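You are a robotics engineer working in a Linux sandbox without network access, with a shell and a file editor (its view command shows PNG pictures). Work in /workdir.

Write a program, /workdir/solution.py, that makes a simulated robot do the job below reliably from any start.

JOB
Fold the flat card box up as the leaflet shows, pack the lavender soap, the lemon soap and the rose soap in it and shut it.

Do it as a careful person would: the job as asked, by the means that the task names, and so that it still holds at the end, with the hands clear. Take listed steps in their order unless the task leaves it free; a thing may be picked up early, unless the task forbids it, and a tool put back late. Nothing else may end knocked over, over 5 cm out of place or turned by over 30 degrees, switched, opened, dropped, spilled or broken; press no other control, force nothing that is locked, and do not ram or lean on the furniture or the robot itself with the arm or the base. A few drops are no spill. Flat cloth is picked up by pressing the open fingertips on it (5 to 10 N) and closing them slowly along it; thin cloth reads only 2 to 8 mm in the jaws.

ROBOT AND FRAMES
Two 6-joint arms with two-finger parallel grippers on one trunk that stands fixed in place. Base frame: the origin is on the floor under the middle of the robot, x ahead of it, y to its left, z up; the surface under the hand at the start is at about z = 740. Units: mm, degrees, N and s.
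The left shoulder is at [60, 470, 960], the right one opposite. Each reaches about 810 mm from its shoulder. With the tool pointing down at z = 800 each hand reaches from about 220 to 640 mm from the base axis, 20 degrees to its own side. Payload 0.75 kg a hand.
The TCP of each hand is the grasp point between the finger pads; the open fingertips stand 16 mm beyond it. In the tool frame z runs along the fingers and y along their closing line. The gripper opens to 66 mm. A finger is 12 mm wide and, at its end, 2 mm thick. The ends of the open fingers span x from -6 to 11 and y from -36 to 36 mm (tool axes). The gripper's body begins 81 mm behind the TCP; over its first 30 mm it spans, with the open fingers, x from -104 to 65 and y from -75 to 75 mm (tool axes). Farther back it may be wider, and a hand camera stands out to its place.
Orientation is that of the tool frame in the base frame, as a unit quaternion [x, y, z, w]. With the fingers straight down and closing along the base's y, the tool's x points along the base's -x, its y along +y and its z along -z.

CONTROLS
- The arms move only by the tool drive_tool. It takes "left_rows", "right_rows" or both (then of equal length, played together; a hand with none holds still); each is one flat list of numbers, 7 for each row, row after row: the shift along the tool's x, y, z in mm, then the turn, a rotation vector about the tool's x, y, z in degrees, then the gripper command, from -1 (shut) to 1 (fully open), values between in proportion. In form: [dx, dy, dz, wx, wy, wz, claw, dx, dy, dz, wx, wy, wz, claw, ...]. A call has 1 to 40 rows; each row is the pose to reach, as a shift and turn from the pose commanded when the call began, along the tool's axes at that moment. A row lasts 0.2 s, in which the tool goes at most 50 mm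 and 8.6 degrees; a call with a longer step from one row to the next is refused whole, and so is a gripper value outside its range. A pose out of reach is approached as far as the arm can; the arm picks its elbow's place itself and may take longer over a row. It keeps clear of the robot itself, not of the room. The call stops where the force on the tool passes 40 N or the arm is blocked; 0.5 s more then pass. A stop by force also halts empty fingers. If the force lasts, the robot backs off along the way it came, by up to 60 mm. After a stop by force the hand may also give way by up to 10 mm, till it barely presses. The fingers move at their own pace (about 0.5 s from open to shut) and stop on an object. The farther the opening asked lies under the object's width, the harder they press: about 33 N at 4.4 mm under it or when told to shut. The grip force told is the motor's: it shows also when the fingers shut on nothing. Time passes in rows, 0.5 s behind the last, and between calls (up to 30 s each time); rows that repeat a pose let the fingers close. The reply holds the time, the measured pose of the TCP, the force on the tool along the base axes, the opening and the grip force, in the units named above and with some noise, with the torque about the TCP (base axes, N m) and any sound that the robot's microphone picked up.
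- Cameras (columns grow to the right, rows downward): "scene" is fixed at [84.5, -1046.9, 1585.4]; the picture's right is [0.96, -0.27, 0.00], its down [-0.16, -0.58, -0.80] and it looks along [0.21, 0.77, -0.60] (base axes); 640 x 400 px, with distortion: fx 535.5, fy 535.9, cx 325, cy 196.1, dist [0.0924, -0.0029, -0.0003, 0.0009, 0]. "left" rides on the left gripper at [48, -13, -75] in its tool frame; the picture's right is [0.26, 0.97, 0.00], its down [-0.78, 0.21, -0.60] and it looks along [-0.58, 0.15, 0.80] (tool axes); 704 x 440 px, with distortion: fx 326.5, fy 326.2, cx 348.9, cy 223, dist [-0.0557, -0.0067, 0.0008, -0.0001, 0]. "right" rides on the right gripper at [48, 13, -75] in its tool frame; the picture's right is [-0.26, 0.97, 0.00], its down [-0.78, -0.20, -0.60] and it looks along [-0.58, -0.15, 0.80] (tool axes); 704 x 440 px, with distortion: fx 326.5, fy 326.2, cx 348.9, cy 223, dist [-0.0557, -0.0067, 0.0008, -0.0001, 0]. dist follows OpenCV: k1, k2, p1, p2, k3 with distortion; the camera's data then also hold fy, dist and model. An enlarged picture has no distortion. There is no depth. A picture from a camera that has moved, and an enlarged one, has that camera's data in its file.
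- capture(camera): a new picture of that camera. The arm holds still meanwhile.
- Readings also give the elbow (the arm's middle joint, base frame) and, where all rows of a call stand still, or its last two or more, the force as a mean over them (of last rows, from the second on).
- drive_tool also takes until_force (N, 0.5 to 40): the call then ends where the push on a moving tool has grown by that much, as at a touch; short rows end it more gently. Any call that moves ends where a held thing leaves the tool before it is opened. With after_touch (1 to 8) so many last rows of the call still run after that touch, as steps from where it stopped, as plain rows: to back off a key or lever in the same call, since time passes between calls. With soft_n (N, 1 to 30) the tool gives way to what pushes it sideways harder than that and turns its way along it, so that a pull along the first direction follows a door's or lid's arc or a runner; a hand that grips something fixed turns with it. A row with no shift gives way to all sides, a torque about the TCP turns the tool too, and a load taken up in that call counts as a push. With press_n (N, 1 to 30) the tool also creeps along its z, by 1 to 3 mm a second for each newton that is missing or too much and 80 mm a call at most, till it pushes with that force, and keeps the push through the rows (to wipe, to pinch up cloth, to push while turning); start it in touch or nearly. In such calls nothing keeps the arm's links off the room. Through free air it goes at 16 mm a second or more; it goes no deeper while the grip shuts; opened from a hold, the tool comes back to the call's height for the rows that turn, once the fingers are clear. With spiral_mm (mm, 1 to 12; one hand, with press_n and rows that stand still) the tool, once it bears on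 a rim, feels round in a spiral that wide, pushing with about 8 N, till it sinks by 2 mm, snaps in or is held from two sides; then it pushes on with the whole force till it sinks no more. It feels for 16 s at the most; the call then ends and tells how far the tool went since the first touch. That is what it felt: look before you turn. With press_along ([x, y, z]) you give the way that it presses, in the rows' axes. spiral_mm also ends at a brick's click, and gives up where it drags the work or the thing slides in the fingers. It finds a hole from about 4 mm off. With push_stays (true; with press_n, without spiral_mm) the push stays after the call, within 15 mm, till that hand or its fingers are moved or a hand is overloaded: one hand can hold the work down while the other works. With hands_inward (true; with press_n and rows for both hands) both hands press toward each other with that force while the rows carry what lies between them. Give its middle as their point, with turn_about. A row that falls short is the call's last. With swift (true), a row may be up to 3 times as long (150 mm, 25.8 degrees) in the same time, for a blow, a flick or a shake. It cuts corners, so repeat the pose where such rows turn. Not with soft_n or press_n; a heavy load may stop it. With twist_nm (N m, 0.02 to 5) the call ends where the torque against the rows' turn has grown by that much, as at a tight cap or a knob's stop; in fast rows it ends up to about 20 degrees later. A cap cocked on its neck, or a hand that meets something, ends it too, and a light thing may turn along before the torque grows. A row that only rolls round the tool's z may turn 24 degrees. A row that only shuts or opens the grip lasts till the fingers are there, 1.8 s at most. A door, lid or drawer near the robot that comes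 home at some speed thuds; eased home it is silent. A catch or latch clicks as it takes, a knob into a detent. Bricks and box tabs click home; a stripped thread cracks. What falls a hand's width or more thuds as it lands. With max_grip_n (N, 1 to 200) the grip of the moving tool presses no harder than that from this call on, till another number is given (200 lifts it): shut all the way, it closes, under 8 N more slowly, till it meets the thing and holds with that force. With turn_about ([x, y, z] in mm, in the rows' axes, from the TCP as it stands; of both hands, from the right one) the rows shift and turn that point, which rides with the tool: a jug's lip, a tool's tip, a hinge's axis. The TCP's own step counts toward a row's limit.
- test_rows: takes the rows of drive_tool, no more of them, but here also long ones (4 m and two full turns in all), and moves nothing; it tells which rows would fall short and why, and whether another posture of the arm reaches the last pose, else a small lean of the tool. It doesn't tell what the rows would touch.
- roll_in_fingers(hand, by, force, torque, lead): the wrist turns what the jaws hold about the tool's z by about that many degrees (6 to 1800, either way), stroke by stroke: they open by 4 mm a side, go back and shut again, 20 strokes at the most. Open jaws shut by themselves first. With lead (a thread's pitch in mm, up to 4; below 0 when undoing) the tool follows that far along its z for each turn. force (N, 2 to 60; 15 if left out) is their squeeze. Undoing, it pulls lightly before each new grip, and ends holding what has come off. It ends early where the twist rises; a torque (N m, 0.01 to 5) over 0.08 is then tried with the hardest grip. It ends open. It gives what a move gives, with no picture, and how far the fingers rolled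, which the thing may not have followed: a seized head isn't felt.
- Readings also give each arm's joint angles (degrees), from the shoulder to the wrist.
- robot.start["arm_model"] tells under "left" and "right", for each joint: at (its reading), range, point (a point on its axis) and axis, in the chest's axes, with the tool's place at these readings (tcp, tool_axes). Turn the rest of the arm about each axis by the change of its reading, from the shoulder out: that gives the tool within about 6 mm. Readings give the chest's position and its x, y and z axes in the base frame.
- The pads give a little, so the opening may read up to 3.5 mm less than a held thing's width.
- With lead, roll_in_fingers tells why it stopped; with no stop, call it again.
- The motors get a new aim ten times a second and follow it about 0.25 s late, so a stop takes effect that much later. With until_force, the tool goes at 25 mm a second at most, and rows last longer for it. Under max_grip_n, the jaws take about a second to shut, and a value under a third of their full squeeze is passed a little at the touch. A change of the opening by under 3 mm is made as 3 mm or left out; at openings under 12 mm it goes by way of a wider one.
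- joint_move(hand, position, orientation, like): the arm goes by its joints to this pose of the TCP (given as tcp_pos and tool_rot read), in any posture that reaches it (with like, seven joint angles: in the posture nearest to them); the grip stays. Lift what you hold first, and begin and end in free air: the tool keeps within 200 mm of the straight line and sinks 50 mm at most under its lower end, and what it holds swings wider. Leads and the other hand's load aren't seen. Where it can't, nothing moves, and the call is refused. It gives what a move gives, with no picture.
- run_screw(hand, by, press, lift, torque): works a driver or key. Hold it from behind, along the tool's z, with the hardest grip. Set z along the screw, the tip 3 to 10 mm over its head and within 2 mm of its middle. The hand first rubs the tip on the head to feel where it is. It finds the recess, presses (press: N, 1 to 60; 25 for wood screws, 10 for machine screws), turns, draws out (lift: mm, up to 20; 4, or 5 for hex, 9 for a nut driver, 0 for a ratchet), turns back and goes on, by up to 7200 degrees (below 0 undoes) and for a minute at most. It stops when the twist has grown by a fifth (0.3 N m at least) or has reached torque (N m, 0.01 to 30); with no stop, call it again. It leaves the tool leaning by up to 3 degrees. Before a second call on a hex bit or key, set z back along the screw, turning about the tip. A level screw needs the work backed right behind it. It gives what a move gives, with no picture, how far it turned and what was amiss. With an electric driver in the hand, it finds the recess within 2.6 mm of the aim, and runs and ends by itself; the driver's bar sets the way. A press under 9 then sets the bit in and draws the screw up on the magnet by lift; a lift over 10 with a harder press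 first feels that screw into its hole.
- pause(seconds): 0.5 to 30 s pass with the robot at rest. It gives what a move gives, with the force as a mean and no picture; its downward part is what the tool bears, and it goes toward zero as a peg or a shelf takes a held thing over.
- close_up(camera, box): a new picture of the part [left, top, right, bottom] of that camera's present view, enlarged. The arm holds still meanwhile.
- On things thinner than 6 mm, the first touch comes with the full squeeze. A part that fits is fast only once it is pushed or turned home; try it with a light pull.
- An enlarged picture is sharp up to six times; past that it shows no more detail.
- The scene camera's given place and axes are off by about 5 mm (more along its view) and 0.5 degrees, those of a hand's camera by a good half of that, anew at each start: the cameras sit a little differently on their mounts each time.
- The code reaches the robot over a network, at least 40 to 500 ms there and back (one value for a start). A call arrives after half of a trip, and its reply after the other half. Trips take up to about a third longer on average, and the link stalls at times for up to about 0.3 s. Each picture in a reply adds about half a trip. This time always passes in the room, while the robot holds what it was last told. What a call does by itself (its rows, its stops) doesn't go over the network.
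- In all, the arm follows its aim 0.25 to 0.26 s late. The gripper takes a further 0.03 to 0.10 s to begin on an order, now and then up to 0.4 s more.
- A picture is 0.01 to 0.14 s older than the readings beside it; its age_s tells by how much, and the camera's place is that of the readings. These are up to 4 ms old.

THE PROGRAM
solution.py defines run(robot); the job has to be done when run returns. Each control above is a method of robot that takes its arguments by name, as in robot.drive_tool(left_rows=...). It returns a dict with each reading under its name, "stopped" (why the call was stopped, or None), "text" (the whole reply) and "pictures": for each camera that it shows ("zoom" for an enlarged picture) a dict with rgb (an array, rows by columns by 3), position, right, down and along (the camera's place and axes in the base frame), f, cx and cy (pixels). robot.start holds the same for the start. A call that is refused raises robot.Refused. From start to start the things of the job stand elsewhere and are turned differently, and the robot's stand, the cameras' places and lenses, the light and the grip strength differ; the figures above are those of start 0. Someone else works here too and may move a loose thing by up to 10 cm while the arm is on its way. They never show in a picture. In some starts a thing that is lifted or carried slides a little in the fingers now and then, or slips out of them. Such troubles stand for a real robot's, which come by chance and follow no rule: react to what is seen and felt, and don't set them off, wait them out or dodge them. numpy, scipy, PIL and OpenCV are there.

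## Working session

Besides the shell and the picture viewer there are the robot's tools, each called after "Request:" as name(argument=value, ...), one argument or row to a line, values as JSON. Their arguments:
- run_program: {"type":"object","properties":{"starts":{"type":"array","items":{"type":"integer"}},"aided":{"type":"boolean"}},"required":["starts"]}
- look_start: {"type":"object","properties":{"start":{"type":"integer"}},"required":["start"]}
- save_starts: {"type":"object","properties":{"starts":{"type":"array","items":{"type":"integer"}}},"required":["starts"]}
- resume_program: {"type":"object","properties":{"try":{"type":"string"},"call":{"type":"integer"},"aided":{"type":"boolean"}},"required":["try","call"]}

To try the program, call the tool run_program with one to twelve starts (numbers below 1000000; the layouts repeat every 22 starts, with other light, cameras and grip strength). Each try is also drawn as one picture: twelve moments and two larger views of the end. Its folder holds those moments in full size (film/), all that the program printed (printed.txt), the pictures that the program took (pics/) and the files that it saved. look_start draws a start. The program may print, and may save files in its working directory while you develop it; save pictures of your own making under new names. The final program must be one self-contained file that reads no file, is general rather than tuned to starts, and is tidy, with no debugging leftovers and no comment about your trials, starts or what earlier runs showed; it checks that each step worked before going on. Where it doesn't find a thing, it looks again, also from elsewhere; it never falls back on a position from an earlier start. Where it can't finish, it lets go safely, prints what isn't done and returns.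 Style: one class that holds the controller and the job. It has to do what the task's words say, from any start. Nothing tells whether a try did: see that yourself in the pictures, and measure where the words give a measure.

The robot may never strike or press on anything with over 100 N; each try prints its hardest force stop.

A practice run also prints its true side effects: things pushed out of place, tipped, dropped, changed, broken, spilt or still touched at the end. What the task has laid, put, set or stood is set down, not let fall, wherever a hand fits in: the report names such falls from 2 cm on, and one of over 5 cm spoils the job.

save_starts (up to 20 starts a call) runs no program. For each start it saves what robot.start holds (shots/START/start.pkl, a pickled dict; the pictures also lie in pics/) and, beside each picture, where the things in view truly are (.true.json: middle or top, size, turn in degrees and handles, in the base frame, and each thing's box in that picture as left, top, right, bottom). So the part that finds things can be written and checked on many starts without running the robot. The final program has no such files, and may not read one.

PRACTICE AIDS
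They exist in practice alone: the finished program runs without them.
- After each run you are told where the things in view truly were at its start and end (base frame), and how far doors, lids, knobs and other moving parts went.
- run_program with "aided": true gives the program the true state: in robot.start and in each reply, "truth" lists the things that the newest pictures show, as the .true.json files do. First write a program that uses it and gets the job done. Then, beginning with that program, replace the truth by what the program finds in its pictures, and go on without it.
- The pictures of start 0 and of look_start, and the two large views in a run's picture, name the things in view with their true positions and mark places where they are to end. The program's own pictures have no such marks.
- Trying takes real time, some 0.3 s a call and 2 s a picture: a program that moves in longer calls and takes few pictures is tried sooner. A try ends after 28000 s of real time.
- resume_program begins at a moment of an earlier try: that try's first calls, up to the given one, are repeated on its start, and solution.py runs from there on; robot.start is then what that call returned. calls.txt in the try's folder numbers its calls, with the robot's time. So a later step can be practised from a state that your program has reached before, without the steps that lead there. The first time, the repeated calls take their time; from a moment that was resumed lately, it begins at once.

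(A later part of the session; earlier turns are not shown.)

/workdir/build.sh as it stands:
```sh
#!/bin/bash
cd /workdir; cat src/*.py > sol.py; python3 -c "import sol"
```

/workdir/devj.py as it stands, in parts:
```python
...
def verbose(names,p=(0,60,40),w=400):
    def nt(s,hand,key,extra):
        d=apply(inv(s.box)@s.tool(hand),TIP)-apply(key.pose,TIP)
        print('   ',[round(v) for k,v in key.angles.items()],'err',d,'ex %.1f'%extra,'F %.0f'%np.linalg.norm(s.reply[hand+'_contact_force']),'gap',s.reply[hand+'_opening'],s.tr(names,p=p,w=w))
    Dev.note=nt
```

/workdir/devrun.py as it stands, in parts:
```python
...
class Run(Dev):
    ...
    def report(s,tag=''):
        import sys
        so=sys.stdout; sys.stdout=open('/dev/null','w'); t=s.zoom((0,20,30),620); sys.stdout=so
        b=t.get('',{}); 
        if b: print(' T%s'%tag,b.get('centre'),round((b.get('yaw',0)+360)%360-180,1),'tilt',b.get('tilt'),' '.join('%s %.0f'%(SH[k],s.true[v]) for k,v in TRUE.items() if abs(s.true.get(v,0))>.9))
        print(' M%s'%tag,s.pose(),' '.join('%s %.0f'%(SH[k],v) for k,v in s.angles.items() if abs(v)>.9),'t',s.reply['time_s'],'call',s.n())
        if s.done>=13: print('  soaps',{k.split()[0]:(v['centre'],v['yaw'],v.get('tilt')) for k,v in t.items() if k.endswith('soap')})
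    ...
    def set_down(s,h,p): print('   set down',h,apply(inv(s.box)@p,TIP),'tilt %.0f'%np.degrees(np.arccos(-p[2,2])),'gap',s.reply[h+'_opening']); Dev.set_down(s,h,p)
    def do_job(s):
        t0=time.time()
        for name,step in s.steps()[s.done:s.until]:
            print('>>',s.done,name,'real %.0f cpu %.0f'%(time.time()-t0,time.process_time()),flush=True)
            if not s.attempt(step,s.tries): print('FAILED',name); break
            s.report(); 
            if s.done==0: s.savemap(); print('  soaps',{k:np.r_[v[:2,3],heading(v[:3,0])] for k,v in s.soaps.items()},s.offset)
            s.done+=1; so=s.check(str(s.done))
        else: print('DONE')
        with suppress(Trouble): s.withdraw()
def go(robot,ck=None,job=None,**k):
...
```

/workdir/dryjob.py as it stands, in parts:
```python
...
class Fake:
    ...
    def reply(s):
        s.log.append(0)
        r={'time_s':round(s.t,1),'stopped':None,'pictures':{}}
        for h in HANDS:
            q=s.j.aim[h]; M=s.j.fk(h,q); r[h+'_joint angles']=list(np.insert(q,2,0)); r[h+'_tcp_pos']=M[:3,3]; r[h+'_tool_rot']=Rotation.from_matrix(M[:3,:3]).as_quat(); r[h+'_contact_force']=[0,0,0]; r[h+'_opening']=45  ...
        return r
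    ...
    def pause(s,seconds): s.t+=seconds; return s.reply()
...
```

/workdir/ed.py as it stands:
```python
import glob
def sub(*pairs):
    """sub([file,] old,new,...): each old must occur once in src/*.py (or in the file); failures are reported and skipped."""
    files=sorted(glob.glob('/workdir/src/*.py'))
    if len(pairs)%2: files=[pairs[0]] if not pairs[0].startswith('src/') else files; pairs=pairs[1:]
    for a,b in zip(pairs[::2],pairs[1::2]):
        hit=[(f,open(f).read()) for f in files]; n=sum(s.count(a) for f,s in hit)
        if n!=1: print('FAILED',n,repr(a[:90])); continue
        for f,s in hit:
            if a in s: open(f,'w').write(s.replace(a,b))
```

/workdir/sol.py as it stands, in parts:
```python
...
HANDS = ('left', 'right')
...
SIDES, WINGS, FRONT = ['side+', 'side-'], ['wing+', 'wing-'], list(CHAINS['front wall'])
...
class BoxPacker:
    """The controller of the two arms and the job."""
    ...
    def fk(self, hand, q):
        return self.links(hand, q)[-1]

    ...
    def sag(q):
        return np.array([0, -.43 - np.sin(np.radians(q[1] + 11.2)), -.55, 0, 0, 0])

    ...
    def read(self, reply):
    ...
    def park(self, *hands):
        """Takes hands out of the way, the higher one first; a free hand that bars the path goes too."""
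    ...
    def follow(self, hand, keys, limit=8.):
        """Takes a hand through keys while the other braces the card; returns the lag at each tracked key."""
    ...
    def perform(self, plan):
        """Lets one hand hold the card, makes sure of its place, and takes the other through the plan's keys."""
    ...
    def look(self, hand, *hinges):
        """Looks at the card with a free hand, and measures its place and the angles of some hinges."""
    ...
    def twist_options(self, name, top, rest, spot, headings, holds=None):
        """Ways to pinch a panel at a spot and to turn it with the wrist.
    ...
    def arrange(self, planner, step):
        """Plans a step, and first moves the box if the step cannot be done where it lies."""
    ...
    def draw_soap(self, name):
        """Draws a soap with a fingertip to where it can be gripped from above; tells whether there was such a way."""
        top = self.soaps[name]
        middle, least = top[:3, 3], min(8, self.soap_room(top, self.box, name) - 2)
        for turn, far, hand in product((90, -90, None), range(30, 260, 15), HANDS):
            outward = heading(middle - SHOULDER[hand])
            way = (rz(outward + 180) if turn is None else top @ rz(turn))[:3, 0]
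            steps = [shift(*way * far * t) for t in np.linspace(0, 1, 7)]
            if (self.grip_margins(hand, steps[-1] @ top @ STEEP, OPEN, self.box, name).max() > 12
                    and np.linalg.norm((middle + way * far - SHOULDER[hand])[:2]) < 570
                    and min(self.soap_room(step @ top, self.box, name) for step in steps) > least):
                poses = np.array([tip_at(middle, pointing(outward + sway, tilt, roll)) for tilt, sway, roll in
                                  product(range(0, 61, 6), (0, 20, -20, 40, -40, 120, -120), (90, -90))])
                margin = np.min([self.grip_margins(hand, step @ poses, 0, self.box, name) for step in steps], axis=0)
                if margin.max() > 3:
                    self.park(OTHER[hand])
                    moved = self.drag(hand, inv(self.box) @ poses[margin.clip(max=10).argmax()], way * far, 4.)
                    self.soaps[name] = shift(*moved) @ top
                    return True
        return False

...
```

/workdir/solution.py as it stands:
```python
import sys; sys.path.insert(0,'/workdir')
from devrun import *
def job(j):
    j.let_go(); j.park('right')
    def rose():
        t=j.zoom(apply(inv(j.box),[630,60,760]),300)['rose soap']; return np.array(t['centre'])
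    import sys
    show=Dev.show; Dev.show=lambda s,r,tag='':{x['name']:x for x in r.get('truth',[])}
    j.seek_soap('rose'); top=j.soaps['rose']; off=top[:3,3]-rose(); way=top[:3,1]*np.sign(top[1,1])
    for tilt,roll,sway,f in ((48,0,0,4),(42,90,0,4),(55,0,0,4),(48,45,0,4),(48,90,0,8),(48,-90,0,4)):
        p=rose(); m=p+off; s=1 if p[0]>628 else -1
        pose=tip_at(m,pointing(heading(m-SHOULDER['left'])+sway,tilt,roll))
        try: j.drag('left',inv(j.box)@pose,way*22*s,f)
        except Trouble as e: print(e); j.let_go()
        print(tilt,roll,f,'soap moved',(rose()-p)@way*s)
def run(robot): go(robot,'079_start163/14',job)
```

Request:
resume_program(
  try="079_start163",
  call=280,
  aided=true,
)

```text
start 163: the program ran to its end; ended at 786 s after 42 calls; force stops 0; side effects: none; picture: runs/080_start163/film.png
truly, at the start (base frame, mm): flat card box middle [339.0, -127.0, 741.0], turned 135.0 degrees; lavender soap middle [513.0, 165.0, 761.0], turned -127.0 degrees; flat card box inside top [338.0, -129.0, 743.0], turned 135.0 degrees; lemon soap middle [575.0, 114.0, 761.0], turned -132.0 degrees; rose soap middle [636.0, 63.0, 761.0], turned -126.0 degrees; flat card box left side middle [421.0, -209.0, 741.0], turned to 0.0 degrees (shut 90.0, open 0.0); flat card box front wall middle [425.0, -42.0, 741.0], turned to -0.0 degrees (shut 90.0, open 0.0); flat card box left front ear middle [507.0, -123.0, 741.0], turned to -0.0 degrees (shut 90.0, open 0.0); flat card box wall top middle [444.0, -23.0, 741.0], turned to -0.0 degrees (shut 90.0, open 0.0); flat card box back wall middle [254.0, -213.0, 741.0], turned to -0.0 degrees (shut 90.0, open 0.0); flat card box left back ear middle [336.0, -294.0, 741.0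], turned to 0.0 degrees (shut 90.0, open 0.0); flat card box inner wall middle [463.0, -4.0, 741.0], turned to 0.0 degrees (shut 90.0, open 0.0); flat card box right side middle [257.0, -46.0, 741.0], turned to 0.0 degrees (shut 90.0, open 0.0); flat card box right front ear middle [344.0, 41.0, 741.0], turned to -0.0 degrees (shut 90.0, open 0.0); flat card box right back ear middle [173.0, -131.0, 741.0], turned to 0.0 degrees (shut 90.0, open 0.0); flat card box lid middle [172.0, -295.0, 741.0], turned to 0.0 degrees (shut 90.0, open 0.0)
truly, at the end (base frame, mm): flat card box middle [369.0, -44.0, 741.0], turned -179.0 degrees; lavender soap middle [513.0, 165.0, 761.0], turned -127.0 degrees; flat card box inside top [369.0, -46.0, 743.0], turned -179.0 degrees; lemon soap middle [575.0, 114.0, 761.0], turned -132.0 degrees; rose soap middle [622.0, 73.0, 761.0], turned -125.0 degrees; soap board middle [575.0, 114.0, 745.0], turned -130.0 degrees; flat card box left front ear middle [430.0, 50.0, 766.0], turned to 89.6 degrees (shut 90.0, open 0.0); flat card box left side middle [460.0, -43.0, 766.0], turned to 90.0 degrees (shut 90.0, open 0.0); flat card box lid flap middle [373.0, -343.0, 863.0], turned to 77.2 degrees (shut 90.0, open 0.0); flat card box wall top middle [367.0, 49.0, 790.0], turned to 80.7 degrees (shut 90.0, open 0.0); flat card box front wall middle [367.0, 53.0, 766.0], turned to 89.5 degrees (shut 90.0, open 0.0); flat card box inner wall middle [367.0, 46.0, 767.0], turned to 98.3 degrees (shut 90.0, open 0.0); flat card box left back ear middle [435.0, -137.0, 765.0], turned to 89.2 degrees (shut 90.0, open 0.0); flat card box right lid wing middle [285.0, -262.0, 821.0], turned to 88.9 degrees (shut 90.0, open 0.0); flat card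 box lid middle [372.0, -266.0, 803.0], turned to 2.2 degrees (shut 90.0, open 0.0); flat card box left lid wing middle [459.0, -259.0, 821.0], turned to 90.3 degrees (shut 90.0, open 0.0)
truly, parts that move: flat card box left side turns from 90 (shut) to 0 (open) degrees: 0 at the start, 0 to 154.5 on the way, 90 at the end; flat card box front wall turns from 90 (shut) to 0 (open) degrees: -0 at the start, -0.7 to 90.6 on the way, 89.5 at the end; flat card box left front ear turns from 90 (shut) to 0 (open) degrees: -0 at the start, -57.6 to 150.5 on the way, 89.6 at the end; flat card box wall top turns from 90 (shut) to 0 (open) degrees: -0 at the start, -0.8 to 97.9 on the way, 80.7 at the end; flat card box back wall turns from 90 (shut) to 0 (open) degrees: -0 at the start, -0.6 to 88 on the way, 24.5 at the end; flat card box left back ear turns from 90 (shut) to 0 (open) degrees: 0 at the start, -57.6 to 153.4 on the way, 89.2 at the end; flat card box inner wall turns from 90 (shut) to 0 (open) degrees: 0 at the start, 0 to 110.2 on the way, 98.3 at the end; flat card box right side turns from 90 (shut) to 0 (open) degrees: 0 at the start, 0 to 156.5 on the way, 90.1 at the end
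   see rose [634.8  61.4 773.8  55.6]
drag left [-18.2  12.4   0. ] -> [-19.9  14.6  -0. ] tilt 48
48 0 4 soap moved -0.564967003424938
drag left [-18.2  12.4   0. ] -> [-18.5  13.9   0. ] tilt 42
42 90 4 soap moved 21.371500515255207
a move is out of reach
55 0 4 soap moved -0.0
drag left [ 18.2 -12.4  -0. ] -> [ 17. -11.  -0.] tilt 48
48 45 4 soap moved -0.0
drag left [ 18.2 -12.4  -0. ] -> [ 17.7 -13.4   0. ] tilt 48
48 90 8 soap moved 2.215193999981528
drag left [ 18.2 -12.4  -0. ] -> [ 16.6 -11.3   0. ] tilt 48
48 -90 4 soap moved 1.390080501703233
end t 786.4 real 103
```

```bash
cd /workdir; python3 - <<'EOF'
from ed import sub
sub("product(range(0, 61, 6), (0, 20,","product(range(0, 43, 6), (0, 20,")
s=open('devrun.py').read()
s=s.replace("    def do_job(s):","""    def resync(s):
        BoxPacker.read(s,s.robot.start if 'left_tcp_pos' in s.robot.start else s.robot.pause(seconds=.5))
        for h in HANDS: s.aim[h]=s.joints[h]; s.unsure.add(h); s.gap[h]=s.reply[h+'_opening']; s.commanded[h]=s.fk(h,s.joints[h]+.7*s.sag(s.joints[h])); s.force[h]=np.zeros(3)
        s.holding={}; s.watched=False
    def do_job(s):""")
open('devrun.py','w').write(s)
EOF
./build.sh; sed -n 262,273p runs/079_start174/calls.txt | tr '\n' ' '
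(cat head.txt; cat <<'EOF'
def job(j):
    j.resync(); j.done=8; j.park(*HANDS); j.doubtful=['front wall']; j.look('left','front wall'); j.report()
    verbose(FRONT); j.do_job()
def run(robot): go(robot,'079_start174/9',job,until=9,tries=2)
EOF
) > solution.py
```

```text
262 674.1 s drive_tool 263 675.7 s drive_tool 264 676.5 s joint_move 265 682.2 s drive_tool 266 683.0 s joint_move 267 686.5 s drive_tool 268 689.9 s drive_tool 269 690.0 s capture 270 693.7 s drive_tool 271 693.8 s capture 272 698.1 s drive_tool 273 699.2 s drive_tool 
```

Request:
resume_program(
  try="079_start174",
  call=269,
  aided=true,
)

```text
start 174: the program ran to its end; ended at 761 s after 43 calls; force stops 1, the hardest at 40 N; side effects: none; picture: runs/081_start174/film.png
truly, at the start (base frame, mm): flat card box middle [339.0, -127.0, 741.0], turned 135.0 degrees; lavender soap middle [489.0, 161.0, 761.0], turned -133.0 degrees; flat card box inside top [338.0, -129.0, 743.0], turned 135.0 degrees; lemon soap middle [545.0, 103.0, 761.0], turned -138.0 degrees; rose soap middle [600.0, 46.0, 761.0], turned -132.0 degrees; flat card box right front ear middle [344.0, 41.0, 741.0], turned to -0.0 degrees (shut 90.0, open 0.0); flat card box right side middle [257.0, -46.0, 741.0], turned to 0.0 degrees (shut 90.0, open 0.0); flat card box inner wall middle [463.0, -4.0, 741.0], turned to 0.0 degrees (shut 90.0, open 0.0); flat card box wall top middle [444.0, -23.0, 741.0], turned to -0.0 degrees (shut 90.0, open 0.0); flat card box front wall middle [425.0, -42.0, 741.0], turned to -0.0 degrees (shut 90.0, open 0.0); flat card box back wall middle [254.0, -213.0, 741.0], turned to -0.0 degrees (shut 90.0, open 0.0); flat card box left side middle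 [421.0, -209.0, 741.0], turned to 0.0 degrees (shut 90.0, open 0.0); soap board middle [545.0, 103.0, 745.0], turned -136.0 degrees; flat card box left back ear middle [336.0, -294.0, 741.0], turned to 0.0 degrees (shut 90.0, open 0.0); flat card box right back ear middle [173.0, -131.0, 741.0], turned to 0.0 degrees (shut 90.0, open 0.0); flat card box left front ear middle [507.0, -123.0, 741.0], turned to -0.0 degrees (shut 90.0, open 0.0)
truly, at the end (base frame, mm): flat card box middle [343.0, -64.0, 741.0], turned -176.0 degrees; lavender soap middle [489.0, 161.0, 761.0], turned -133.0 degrees; flat card box inside top [343.0, -66.0, 743.0], turned -176.0 degrees; lemon soap middle [545.0, 103.0, 761.0], turned -138.0 degrees; rose soap middle [600.0, 46.0, 761.0], turned -132.0 degrees; flat card box lid flap middle [368.0, -411.0, 742.0], turned to 0.0 degrees (shut 90.0, open 0.0); card box leaflet middle [601.0, -433.0, 873.0], turned -115.0 degrees; flat card box lid middle [360.0, -300.0, 742.0], turned to -0.4 degrees (shut 90.0, open 0.0); flat card box right lid wing middle [254.0, -311.0, 742.0], turned to 0.1 degrees (shut 90.0, open 0.0); flat card box left lid wing middle [466.0, -296.0, 742.0], turned to 0.1 degrees (shut 90.0, open 0.0); flat card box back wall middle [352.0, -185.0, 742.0], turned to 0.3 degrees (shut 90.0, open 0.0); flat card box right back ear middle [286.0, -163.0, 765.0], turned to 88.1 degrees (shut 90.0, open 0.0); flat card box left back ear middle [414.0, -153.0, 765.0], turned to 89.5 degrees (shut 90.0, open 0.0)
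truly, parts that move: flat card box right front ear turns from 90 (shut) to 0 (open) degrees: -0 at the start, -58.3 to 152.5 on the way, 89.6 at the end; flat card box right side turns from 90 (shut) to 0 (open) degrees: 0 at the start, 0 to 154.8 on the way, 90.8 at the end; flat card box inner wall turns from 90 (shut) to 0 (open) degrees: 0 at the start, 0 to 110.6 on the way, 99.5 at the end; flat card box wall top turns from 90 (shut) to 0 (open) degrees: -0 at the start, -0.8 to 98.4 on the way, 79.5 at the end; flat card box front wall turns from 90 (shut) to 0 (open) degrees: -0 at the start, -1.9 to 90.6 on the way, 89.5 at the end; flat card box back wall turns from 90 (shut) to 0 (open) degrees: -0 at the start, -0.9 to 0.6 on the way, 0.3 at the end; flat card box left side turns from 90 (shut) to 0 (open) degrees: 0 at the start, 0 to 158.3 on the way, 90.7 at the end; flat card box left back ear turns from 90 (shut) to 0 (open) degrees: 0 at the start, -70.3 to 153.8 on the way, 89.5 at the end
   fit [56, 139, 139, 139] {'fw': 66} [-5.   7.3  0.2]
 T [348.0, -70.0, 741.0] 2.0 tilt 0 s+ 91 s- 91 fe+ 88 fe- 89 be+ 90 be- 88 fw 52 wt 55 iw 64
 M [349.  -69.3 743.5   0.6] s+ 94 s- 92 fe+ 90 fe- 90 be+ 90 be- 90 fw 66 wt 90 iw 90 t 699.3 call 257
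>> 8 roll the inner wall over and click it home real 0 cpu 3
  ['fw'] m 10 left hold [-30. -60.   3.] tilt 1 k [ 4. 83. 47.] q [51. 62. 48. 16. 84. 48.] call 257
   fit [142, 149, 145] {} [1.  5.8 0.4]
    [] err [ 2.2 -7.2  8.9] ex 0.0 F 14 gap 40.0 [78.9, 52.1, 74.9]
    [90, 90, 90] err [ -6.2 -10.8  -1.2] ex 0.0 F 20 gap 8.2 [90.0, 69.6, 110.6]
    [90, 90, 90] err [-6.6 -9.9 -1. ] ex 0.0 F 15 gap 8.2 [90.0, 69.6, 110.5]
    [90, 90, 90] err [-6.5 -6.9 -0.4] ex 0.0 F 11 gap 21.0 [89.6, 70.0, 106.3]
    [90, 90, 90] err [-8.8 -8.  -5.2] ex 0.0 F 23 gap 8.2 [90.0, 70.4, 109.7]
    [90, 90, 90] err [-9.1 -7.8 -5. ] ex 0.0 F 24 gap 8.8 [90.0, 70.5, 109.6]
    [90, 90, 90] err [-10.1  -7.3  -5.8] ex 0.0 F 24 gap 8.8 [90.0, 70.6, 109.5]
    [90, 90, 90] err [-10.   -7.   -4.6] ex 0.0 F 17 gap 8.8 [89.9, 71.1, 109.0]
  ! 743.3 None {'heard': 'click, click'}
    [90, 90, 90] err [-10.2  -7.   -4.8] ex 0.0 F 18 gap 9.0 [89.6, 80.4, 100.1]
    [90, 90, 90] err [-10.   -7.3  -5.6] ex 0.0 F 15 gap 9.0 [89.6, 80.4, 100.1]
    [90, 90, 90] err [-5.6 -1.9 -7. ] ex 0.0 F 11 gap 20.0 [89.6, 80.4, 99.6]

    [90, 90, 90] err [ 0.6  0.5 -0.4] ex 0.0 F 5 gap 20.0 [89.5, 79.5, 99.5]
 T [343.0, -64.0, 741.0] 4.0 tilt 0 s+ 91 s- 91 fe+ 90 fe- 90 be+ 90 be- 88 fw 90 wt 80 iw 100
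 M [350.  -63.5 743.5   1. ] s+ 94 s- 92 fe+ 90 fe- 90 be+ 90 be- 90 fw 90 wt 90 iw 90 t 748.8 call 290
checkpoint 9 call 290 t 748.8
DONE
 T! [343.0, -64.0, 741.0] 4.0 tilt 0 s+ 91 s- 91 fe+ 90 fe- 90 be+ 90 be- 88 fw 90 wt 80 iw 100
 M! [350.  -63.5 743.5   1. ] s+ 94 s- 92 fe+ 90 fe- 90 be+ 90 be- 90 fw 90 wt 90 iw 90 t 748.8 call 291
end t 761.1 real 149
```

```bash
cd /workdir; (cat head.txt; cat <<'EOF'
def job(j):
    for name,top in (('wing+',160),('wing-',168)):
        opts=[(k[:12]+[k[12]]*3+k[13:],h) for k,h in j.twist_options(name,{name:top},{name:90},(27,58),(48,55,62))]
        assert opts[0][0][12].speed==0
        p=j.arrange(j.best_plan,Step(opts,[name,'flap','lid'],['back wall',name]))
        j.perform(p._replace(keys=p.keys[:12])); print(name,'top',j.ang(name),j.reply[p.hand+'_contact_force'])
        j.follow(p.hand,p.keys[12:]); j.look(p.hand,'back wall'); j.folded.add(name); print('rest',j.ang(name))
    j.robot.pause(seconds=30); print([j.ang(n) for n in WINGS])
def run(robot): go(robot,'079_start172/11',job)
EOF
) > solution.py
```

```text
(no output)
```

Request:
resume_program(
  try="079_start172",
  call=262,
  aided=true,
)

```text
start 172: the program ran to its end; ended at 831 s after 26 calls; force stops 0; side effects: soap box front is still touched; soap box inner is still touched; picture: runs/082_start172/film.png
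truly, at the start (base frame, mm): flat card box middle [339.0, -127.0, 741.0], turned 135.0 degrees; lavender soap middle [510.0, 181.0, 761.0], turned -140.0 degrees; flat card box inside top [338.0, -129.0, 743.0], turned 135.0 degrees; lemon soap middle [558.0, 117.0, 761.0], turned -145.0 degrees; rose soap middle [605.0, 53.0, 761.0], turned -139.0 degrees; flat card box left side middle [421.0, -209.0, 741.0], turned to 0.0 degrees (shut 90.0, open 0.0); flat card box front wall middle [425.0, -42.0, 741.0], turned to -0.0 degrees (shut 90.0, open 0.0); flat card box left front ear middle [507.0, -123.0, 741.0], turned to -0.0 degrees (shut 90.0, open 0.0); flat card box wall top middle [444.0, -23.0, 741.0], turned to -0.0 degrees (shut 90.0, open 0.0); flat card box back wall middle [254.0, -213.0, 741.0], turned to -0.0 degrees (shut 90.0, open 0.0); flat card box left back ear middle [336.0, -294.0, 741.0], turned to 0.0 degrees (shut 90.0, open 0.0); flat card box inner wall middle [463.0, -4.0, 741.0], turned to 0.0 degrees (shut 90.0, open 0.0); flat card box right side middle [257.0, -46.0, 741.0], turned to 0.0 degrees (shut 90.0, open 0.0); flat card box right front ear middle [344.0, 41.0, 741.0], turned to -0.0 degrees (shut 90.0, open 0.0); flat card box right back ear middle [173.0, -131.0, 741.0], turned to 0.0 degrees (shut 90.0, open 0.0); flat card box lid middle [172.0, -295.0, 741.0], turned to 0.0 degrees (shut 90.0, open 0.0)
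truly, at the end (base frame, mm): flat card box middle [367.0, -41.0, 741.0], turned -178.0 degrees; lavender soap middle [510.0, 181.0, 761.0], turned -140.0 degrees; flat card box inside top [367.0, -43.0, 743.0], turned -178.0 degrees; lemon soap middle [558.0, 117.0, 761.0], turned -145.0 degrees; rose soap middle [605.0, 53.0, 761.0], turned -139.0 degrees; flat card box inner wall middle [363.0, 49.0, 767.0], turned to 99.5 degrees (shut 90.0, open 0.0); flat card box front wall middle [363.0, 56.0, 766.0], turned to 89.9 degrees (shut 90.0, open 0.0); flat card box wall top middle [363.0, 52.0, 790.0], turned to 81.0 degrees (shut 90.0, open 0.0); flat card box right front ear middle [301.0, 50.0, 765.0], turned to 89.6 degrees (shut 90.0, open 0.0); flat card box left front ear middle [426.0, 55.0, 766.0], turned to 89.6 degrees (shut 90.0, open 0.0); flat card box lid flap middle [378.0, -341.0, 888.0], turned to -4.9 degrees (shut 90.0, open 0.0); flat card box right side middle [276.0, -44.0, 766.0], turned to 91.3 degrees (shut 90.0, open 0.0); flat card box left side middle [458.0, -38.0, 766.0], turned to 89.3 degrees (shut 90.0, open 0.0); flat card box left lid wing middle [461.0, -239.0, 841.0], turned to 91.0 degrees (shut 90.0, open 0.0); flat card box right back ear middle [306.0, -137.0, 765.0], turned to 89.4 degrees (shut 90.0, open 0.0); flat card box left back ear middle [435.0, -132.0, 766.0], turned to 89.1 degrees (shut 90.0, open 0.0)
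truly, parts that move: flat card box left side turns from 90 (shut) to 0 (open) degrees: 0 at the start, 0 to 151.3 on the way, 89.3 at the end; flat card box front wall turns from 90 (shut) to 0 (open) degrees: -0 at the start, -2.3 to 90.6 on the way, 89.9 at the end; flat card box left front ear turns from 90 (shut) to 0 (open) degrees: -0 at the start, -46.2 to 149.3 on the way, 89.6 at the end; flat card box wall top turns from 90 (shut) to 0 (open) degrees: -0 at the start, -1 to 98.4 on the way, 81 at the end; flat card box back wall turns from 90 (shut) to 0 (open) degrees: -0 at the start, -1.6 to 87.2 on the way, 36 at the end; flat card box left back ear turns from 90 (shut) to 0 (open) degrees: 0 at the start, -46.1 to 152.4 on the way, 89.1 at the end; flat card box inner wall turns from 90 (shut) to 0 (open) degrees: 0 at the start, 0 to 109.9 on the way, 99.5 at the end; flat card box right side turns from 90 (shut) to 0 (open) degrees: 0 at the start, 0 to 157.3 on the way, 91.3 at the end
  ['bw', 'w+'] m 10 right hold [ 1. 95. 20.] tilt 0 k [ 113. -249.  133.] q [ 13.  25.  89.  26.  72. 107.] call 262

wing+ top (151.8, 0) [1.8, 0.7, 4.6]
   fit [243, 242, 242, 235] {'bw': 31} [0.9 0.3 0.2]
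rest (91.1, 0)
  ['bw', 'w-'] m 9 right hold [ 1. 95. 20.] tilt 0 k [-110. -252.  130.] q [ 21. -11. 141.  35.  44.  80.] call 274

wing- top (149.2, 0) [-12.7, -4.9, 1.3]
   fit [290, 289, 286, 287] {'bw': 29} [1.1 1.  0.5]
rest (None, 0)
[(91.1, 0), (None, 0)]
end t 798.6 real 298
```

```bash
cd /workdir && wc -l src/*.py && cat build.sh head.txt && cat solution.py
```

```text
   240 src/1_geo.py
   325 src/2_ctl.py
   252 src/3_vis.py
   296 src/4_plan.py
   168 src/5_fold.py
    85 src/6_move.py
   210 src/7_pack.py
    47 src/8_shut.py
   147 src/9_job.py
  1770 total
#!/bin/bash
cd /workdir; cat src/*.py > sol.py; python3 -c "import sol"
import sys; sys.path.insert(0,'/workdir')
from devrun import *
import sys; sys.path.insert(0,'/workdir')
from devrun import *
def job(j):
    for name,top in (('wing+',160),('wing-',168)):
        opts=[(k[:12]+[k[12]]*3+k[13:],h) for k,h in j.twist_options(name,{name:top},{name:90},(27,58),(48,55,62))]
        assert opts[0][0][12].speed==0
        p=j.arrange(j.best_plan,Step(opts,[name,'flap','lid'],['back wall',name]))
        j.perform(p._replace(keys=p.keys[:12])); print(name,'top',j.ang(name),j.reply[p.hand+'_contact_force'])
        j.follow(p.hand,p.keys[12:]); j.look(p.hand,'back wall'); j.folded.add(name); print('rest',j.ang(name))
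    j.robot.pause(seconds=30); print([j.ang(n) for n in WINGS])
def run(robot): go(robot,'079_start172/11',job)
```

```bash
cd /workdir && cat src/5_fold.py
```

```text
    # ------------------------------------------------------------------ the ways of folding

    def crease(self, name):
        """A panel's hinge in the box's frame."""
        return self.panel_frames(np.eye(4))[PANELS[name].parent] @ LINK[name]

    def round_crease(self, name, along, flip, gap, entry, lean, sway):
        """A maker of keys that put the outer fingertip on the outermost panel of those on a level hinge.

        A key is given by that panel's slope and the distance from its own hinge. At a flat panel the tool
        is square to the edge and leans by entry; as it rises the tool takes on the given lean and sway."""
        hinge, chain = self.crease(name), CHAINS.get(name, {name: 1})

        def bent(slope):
            elastic = min(slope / sum(chain.values()), ELASTIC)
            angles = {part: elastic * weight for part, weight in chain.items()}
            return {**angles, name: slope - sum(angles.values()) + elastic}

        def key(slope, radius, push=0., fold=0., speed=60., tracked=False, panel=None, tip=0.):
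            share = np.clip((slope - 28) / 70, 0, 1)
            frame = self.panel_frames(np.eye(4), **bent(slope))[list(chain)[-1]]
            orientation = hinge @ rx(share * sway) @ pointing(180, entry + share * (lean - entry), flip)
            finger = np.sign(orientation[:3, 1] @ hinge[:3, 0])
            return Key(tip_at(apply(frame, [radius, along, -CARD / 2]), orientation, gap, finger), gap,
                       frame[:3, :3] @ [-push, 0, fold], speed, bent(slope if panel is None else panel),
                       frame[:3, 2] if tracked else None, tip=tip)
        return key

    def wall_options(self, name, top, rest, push, fold, tip=0.):
        """Ways to raise a wall by the far edge of its outermost panel, up to a slope.

        The fingertip has to get under a flat panel's edge. Either the other hand tips the box by a wall
        for that, or the panel is first lifted by friction till its crease sets a little."""
        chain, options = CHAINS.get(name, [name]), []
        now, length = sum(self.angles[part] for part in chain), sum(LENGTH[part] for part in chain)
        pace, slack, depth = 14 + length / 7, 950 / length, 6 + length / 27
        edge = INNER_EDGE if name == 'front wall' else LENGTH[list(chain)[-1]]
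        reach = EXTENT[NAMES.index(list(chain)[-1]), 1, 1] - 13
        for (lean, sway), along, flip, gap in product(((6, 0), (6, 20), (6, -20), (28, 0), (24, 20), (24, -20)),
                                                      (0, -reach, reach, -22, 22), (90, -90), (40., 62.)[bool(tip):]):
            key = self.round_crease(name, along, flip, gap, 18 if tip else 6, lean, sway)
            against = [key(0, edge + 6, 0, -3, 30), key(0, edge, push / 4, -4, 20), key(0, edge, push, -5, 20),
                       key(0, edge, push, -1, 20), key(6, edge, push, fold * .4, pace)]
            if tip and now < 45:
                above = key(now + 4 * slack, edge + 20, panel=now)
                keys = [above, above._replace(tip=tip), key(slack / 4, edge + 14, tip=tip),
                        key(slack / 4, edge, speed=25., tip=tip), key(slack / 4, edge, push, speed=25., tip=tip),
                        key(slack, edge, push, fold / 2, pace, tip=tip / 2)]
            else:
                keys = [key(now + slack / 2, edge + 40, panel=now), key(max(now - slack, 4), edge + 12, panel=now)]
                if now < 5:
                    keys += [*against, *(key(26 * k, edge, push, fold * more, pace, k == 1) for k, more in
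                                         ((.5, .7), (.75, .9), (1, 1), (.65, .3), (.3, -.2))),
                             key(8, edge + 10, speed=30.)]
                keys += against if now < 45 else [key(now - slack, edge - 4, panel=now)]
            if now < 45:
                keys += [key(14, edge - depth / 8, push, fold * .7, pace, True),
                         key(34, edge - depth / 4, push * .9, fold, pace, True),
                         key(54, edge - depth / 2, push * .65, fold, pace, True)]
            keys += [key(slope, edge - depth, 0, fold, 2 * pace, True) for slope in (*np.linspace(max(now, 76), top, 4), top)]
            keys += [key(top, edge - depth, 0, fold, 0), *(key(slope, edge - depth) for slope in np.linspace(top, rest, 4)[1:]),
                     key(rest - slack, edge - depth, panel=rest), key(rest - slack, edge + 40, panel=rest)]
            line = apply(self.crease(name), [(x, along * .8, 0) for x in range(-150, -40, 20)])[:, :2]
            options.append((keys, None if tip else [tuple(spot) for spot in line.round()]))
        return options

    def twist_options(self, name, top, rest, spot, headings, holds=None):
        """Ways to pinch a panel at a spot and to turn it with the wrist.

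        The tool comes from one of the headings in the panel's plane, on the side that lies higher.
        top and rest give the hinges' angles at the end of the fold and once the card has sprung back.
        The open jaws may start with a skew, which shortens the wrist's turn."""
        upper = np.sign(self.crease(name)[2, 1] + .1)
        now, options = {part: self.angles[part] for part in top}, []

        def stages(a, b, count):
            return [{part: a[part] + t * (b[part] - a[part]) for part in a} for t in np.linspace(0, 1, count)]

        for skew, head, flip in product((0, 18, 34), headings, (90, -90)):
            grip = tip_at([spot[0], upper * spot[1], 0], rz(upper * head) @ ry(-90) @ rz(flip))

            def key(angles, gap=0., back=0., speed=60.):
                return Key(self.panel_frames(np.eye(4), **angles)[name] @ grip @ shift(0, 0, -back), gap,
                           np.zeros(3), speed, angles)

            wide, first = 34 + skew / 3 if name in EARS else 50, {**now, name: now[name] + skew}
            askew = shift(*(apply(key(now).pose, TIP) - apply(key(first).pose, TIP)))
            keys = [Key(askew @ key(first, back=back).pose, wide, angles=now) for back in (40, 0)]
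            keys += [key(first), key(first)._replace(grip=SINGLE), *map(key, stages(first, top, 9)[1:-1]),
                     key(top)._replace(grip=SINGLE), key(top, speed=0), *map(key, stages(top, rest, 4)[1:]),
                     key(rest, wide - 12), key(rest, wide - 12, 40)]
            options.append((keys, holds))
        return options

    def roll_options(self):
        """Ways to roll the wall top and the inner wall over with the leading finger, and to pinch them home.

        Then the jaws wipe down the wall with a light squeeze, so that its tabs click into their slots.
        A wall that was rolled before and has sprung open is caught between the fingers instead."""
        hinge, options, chain = self.crease('front wall'), [], CHAINS['front wall']
        now, wiped = [self.angles[name] for name in chain], (0, 40, -40)[self.again // 2 % 3]
        for along, flip, sway in product((0, -40, 40), (90, -90), (0, -20, 20, -35, 35)):
            orientation = hinge @ rx(sway) @ pointing(180, 0, flip)
            inner = -np.sign(orientation[:3, 1] @ hinge[:3, 0])

            def rolling(angles, radius, fold=0., pull=0., off=0., gap=46.):
                frame = self.panel_frames(np.eye(4), **dict(zip(chain, angles)))['inner wall']
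                return Key(tip_at(apply(frame, [radius, along, -CARD / 2 - off]), orientation, gap, inner), gap,
                           frame[:3, :3] @ [pull, 0, fold], 40., dict(zip(chain, angles)),
                           frame[:3, 2] if fold > 4 else None)

            def catching(distance, height, lean=35., push=0.):
                return Key(tip_at(apply(hinge, [distance, along, height]), hinge @ rx(sway) @ pointing(180, lean, flip),
                                  40, -inner), 40., -push * hinge[:3, 0], 30.)

            def straddling(gap, height, press=0., speed=25., place=along, **more):
                middle = apply(hinge, [-3.5 - max(0, gap - 20) / 2.4, place, height])
                return Key(tip_at(middle, orientation), gap, -press * UP, speed, dict.fromkeys(chain, 90), **more)

            if now[2] < 45:
                keys = [rolling(now, 70, off=45), rolling(now, 36, off=57), rolling((70, 8, 6), 18, 2, off=18),
                        rolling((90, 10, 8), 15, 4, off=5), rolling((90, 40, 12), 17, 8), rolling((87, 70, 13), 17, 9, -2),
                        rolling((85, 94, 14), 17, 10, -2), rolling((88, 92, 22), 30, 7, 3, gap=42.),
                        rolling((88, 90, 45), 36, 6, 4, gap=40.)]
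            else:
                keys = [catching(75, 65), catching(60, 34), catching(28, 32), catching(3, 35, push=5),
                        catching(4, 28, 0, 3)]
            keys += [straddling(38, 12, 7), straddling(38, 2, 9), straddling(36, 5), straddling(20, 5), straddling(0, 5),
                     straddling(0, 5, speed=0), straddling(0, 5, grip=DOUBLE), straddling(20, 5)]
            wiping = partial(straddling, speed=20., place=wiped)
            keys += [wiping(20, 12), wiping(0, 12), wiping(0, 12, grip=DOUBLE),
                     *(wiping(0, height, press, squeeze=10., grip=DOUBLE)
                       for height, press in ((12, 0), (12, 8), (11, 14), (10, 18), (10, 0))),
                     wiping(20, 10), wiping(20, 80, speed=60.)]
            options.append((keys, FLOOR_SPOTS))
        return options

    def lid_options(self):
        """Ways to swing the lid over with the shut fingers behind it, and to press it down."""
        hinge, first, options = self.crease('back wall'), self.angles['back wall'], []
        now = first + self.angles['lid']
        for sway, along, flip in product((0, 20, -20, 35, -35), (0, 30, -30), (90, -90)):
            def bent(slope):
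                wall = min(90, first + .77 * (slope - now))
                return {'back wall': wall, 'lid': slope - wall}

            def key(slope, fold=0., push=0., beyond=0., panel=None):
                frame = self.panel_frames(np.eye(4), **bent(slope))['lid']
                radius = np.interp(slope, (30, 70, 88, 104, 120, 132), (171, 166, 158, 145, 130, 122)) + beyond
                lean = np.interp(slope, (124, 155, 163), (45, 34, 30))
                pose = tip_at(apply(frame, [radius, along, -CARD / 2]), hinge @ rx(sway) @ pointing(180, lean, flip))
                return Key(pose, 0, frame[:3, :3] @ [-push, 0, fold], 50. if slope <= 120 else 30.,
                           bent(panel or slope), frame[:3, 2] if fold else None, held=slope <= 104 and now < 85)

            if now < 45:
                under = max(now - 9, 2.5)
                keys = [key(now + 4, beyond=64, panel=now), key(under, beyond=34, panel=now),
                        key(under, beyond=3, panel=now), key(now + 4, 0, 2), key(now + 16, 1, 2),
                        key(max(now + 24, 48), 1.4, 1.5)]
            else:
                keys = [key(min(now, 170) - back, panel=now) for back in (28, 10)]
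            keys += [key(slope, fold, float(slope <= 120)) for slope, fold in (
                (70, 1.5), (88, 2), (104, 2), (120, 2), (132, 1.6), (144, 1.6), (155, 1.6), (163, 1.6), (171, 2),
                (176, 2.2), (179.5, 2.4), (179.5, 2.4)) if slope > min(now, 160)]
            keys += [keys[-1]._replace(speed=0), key(175, panel=180), key(150, panel=180)]
            options.append((keys, None))
        return options
```

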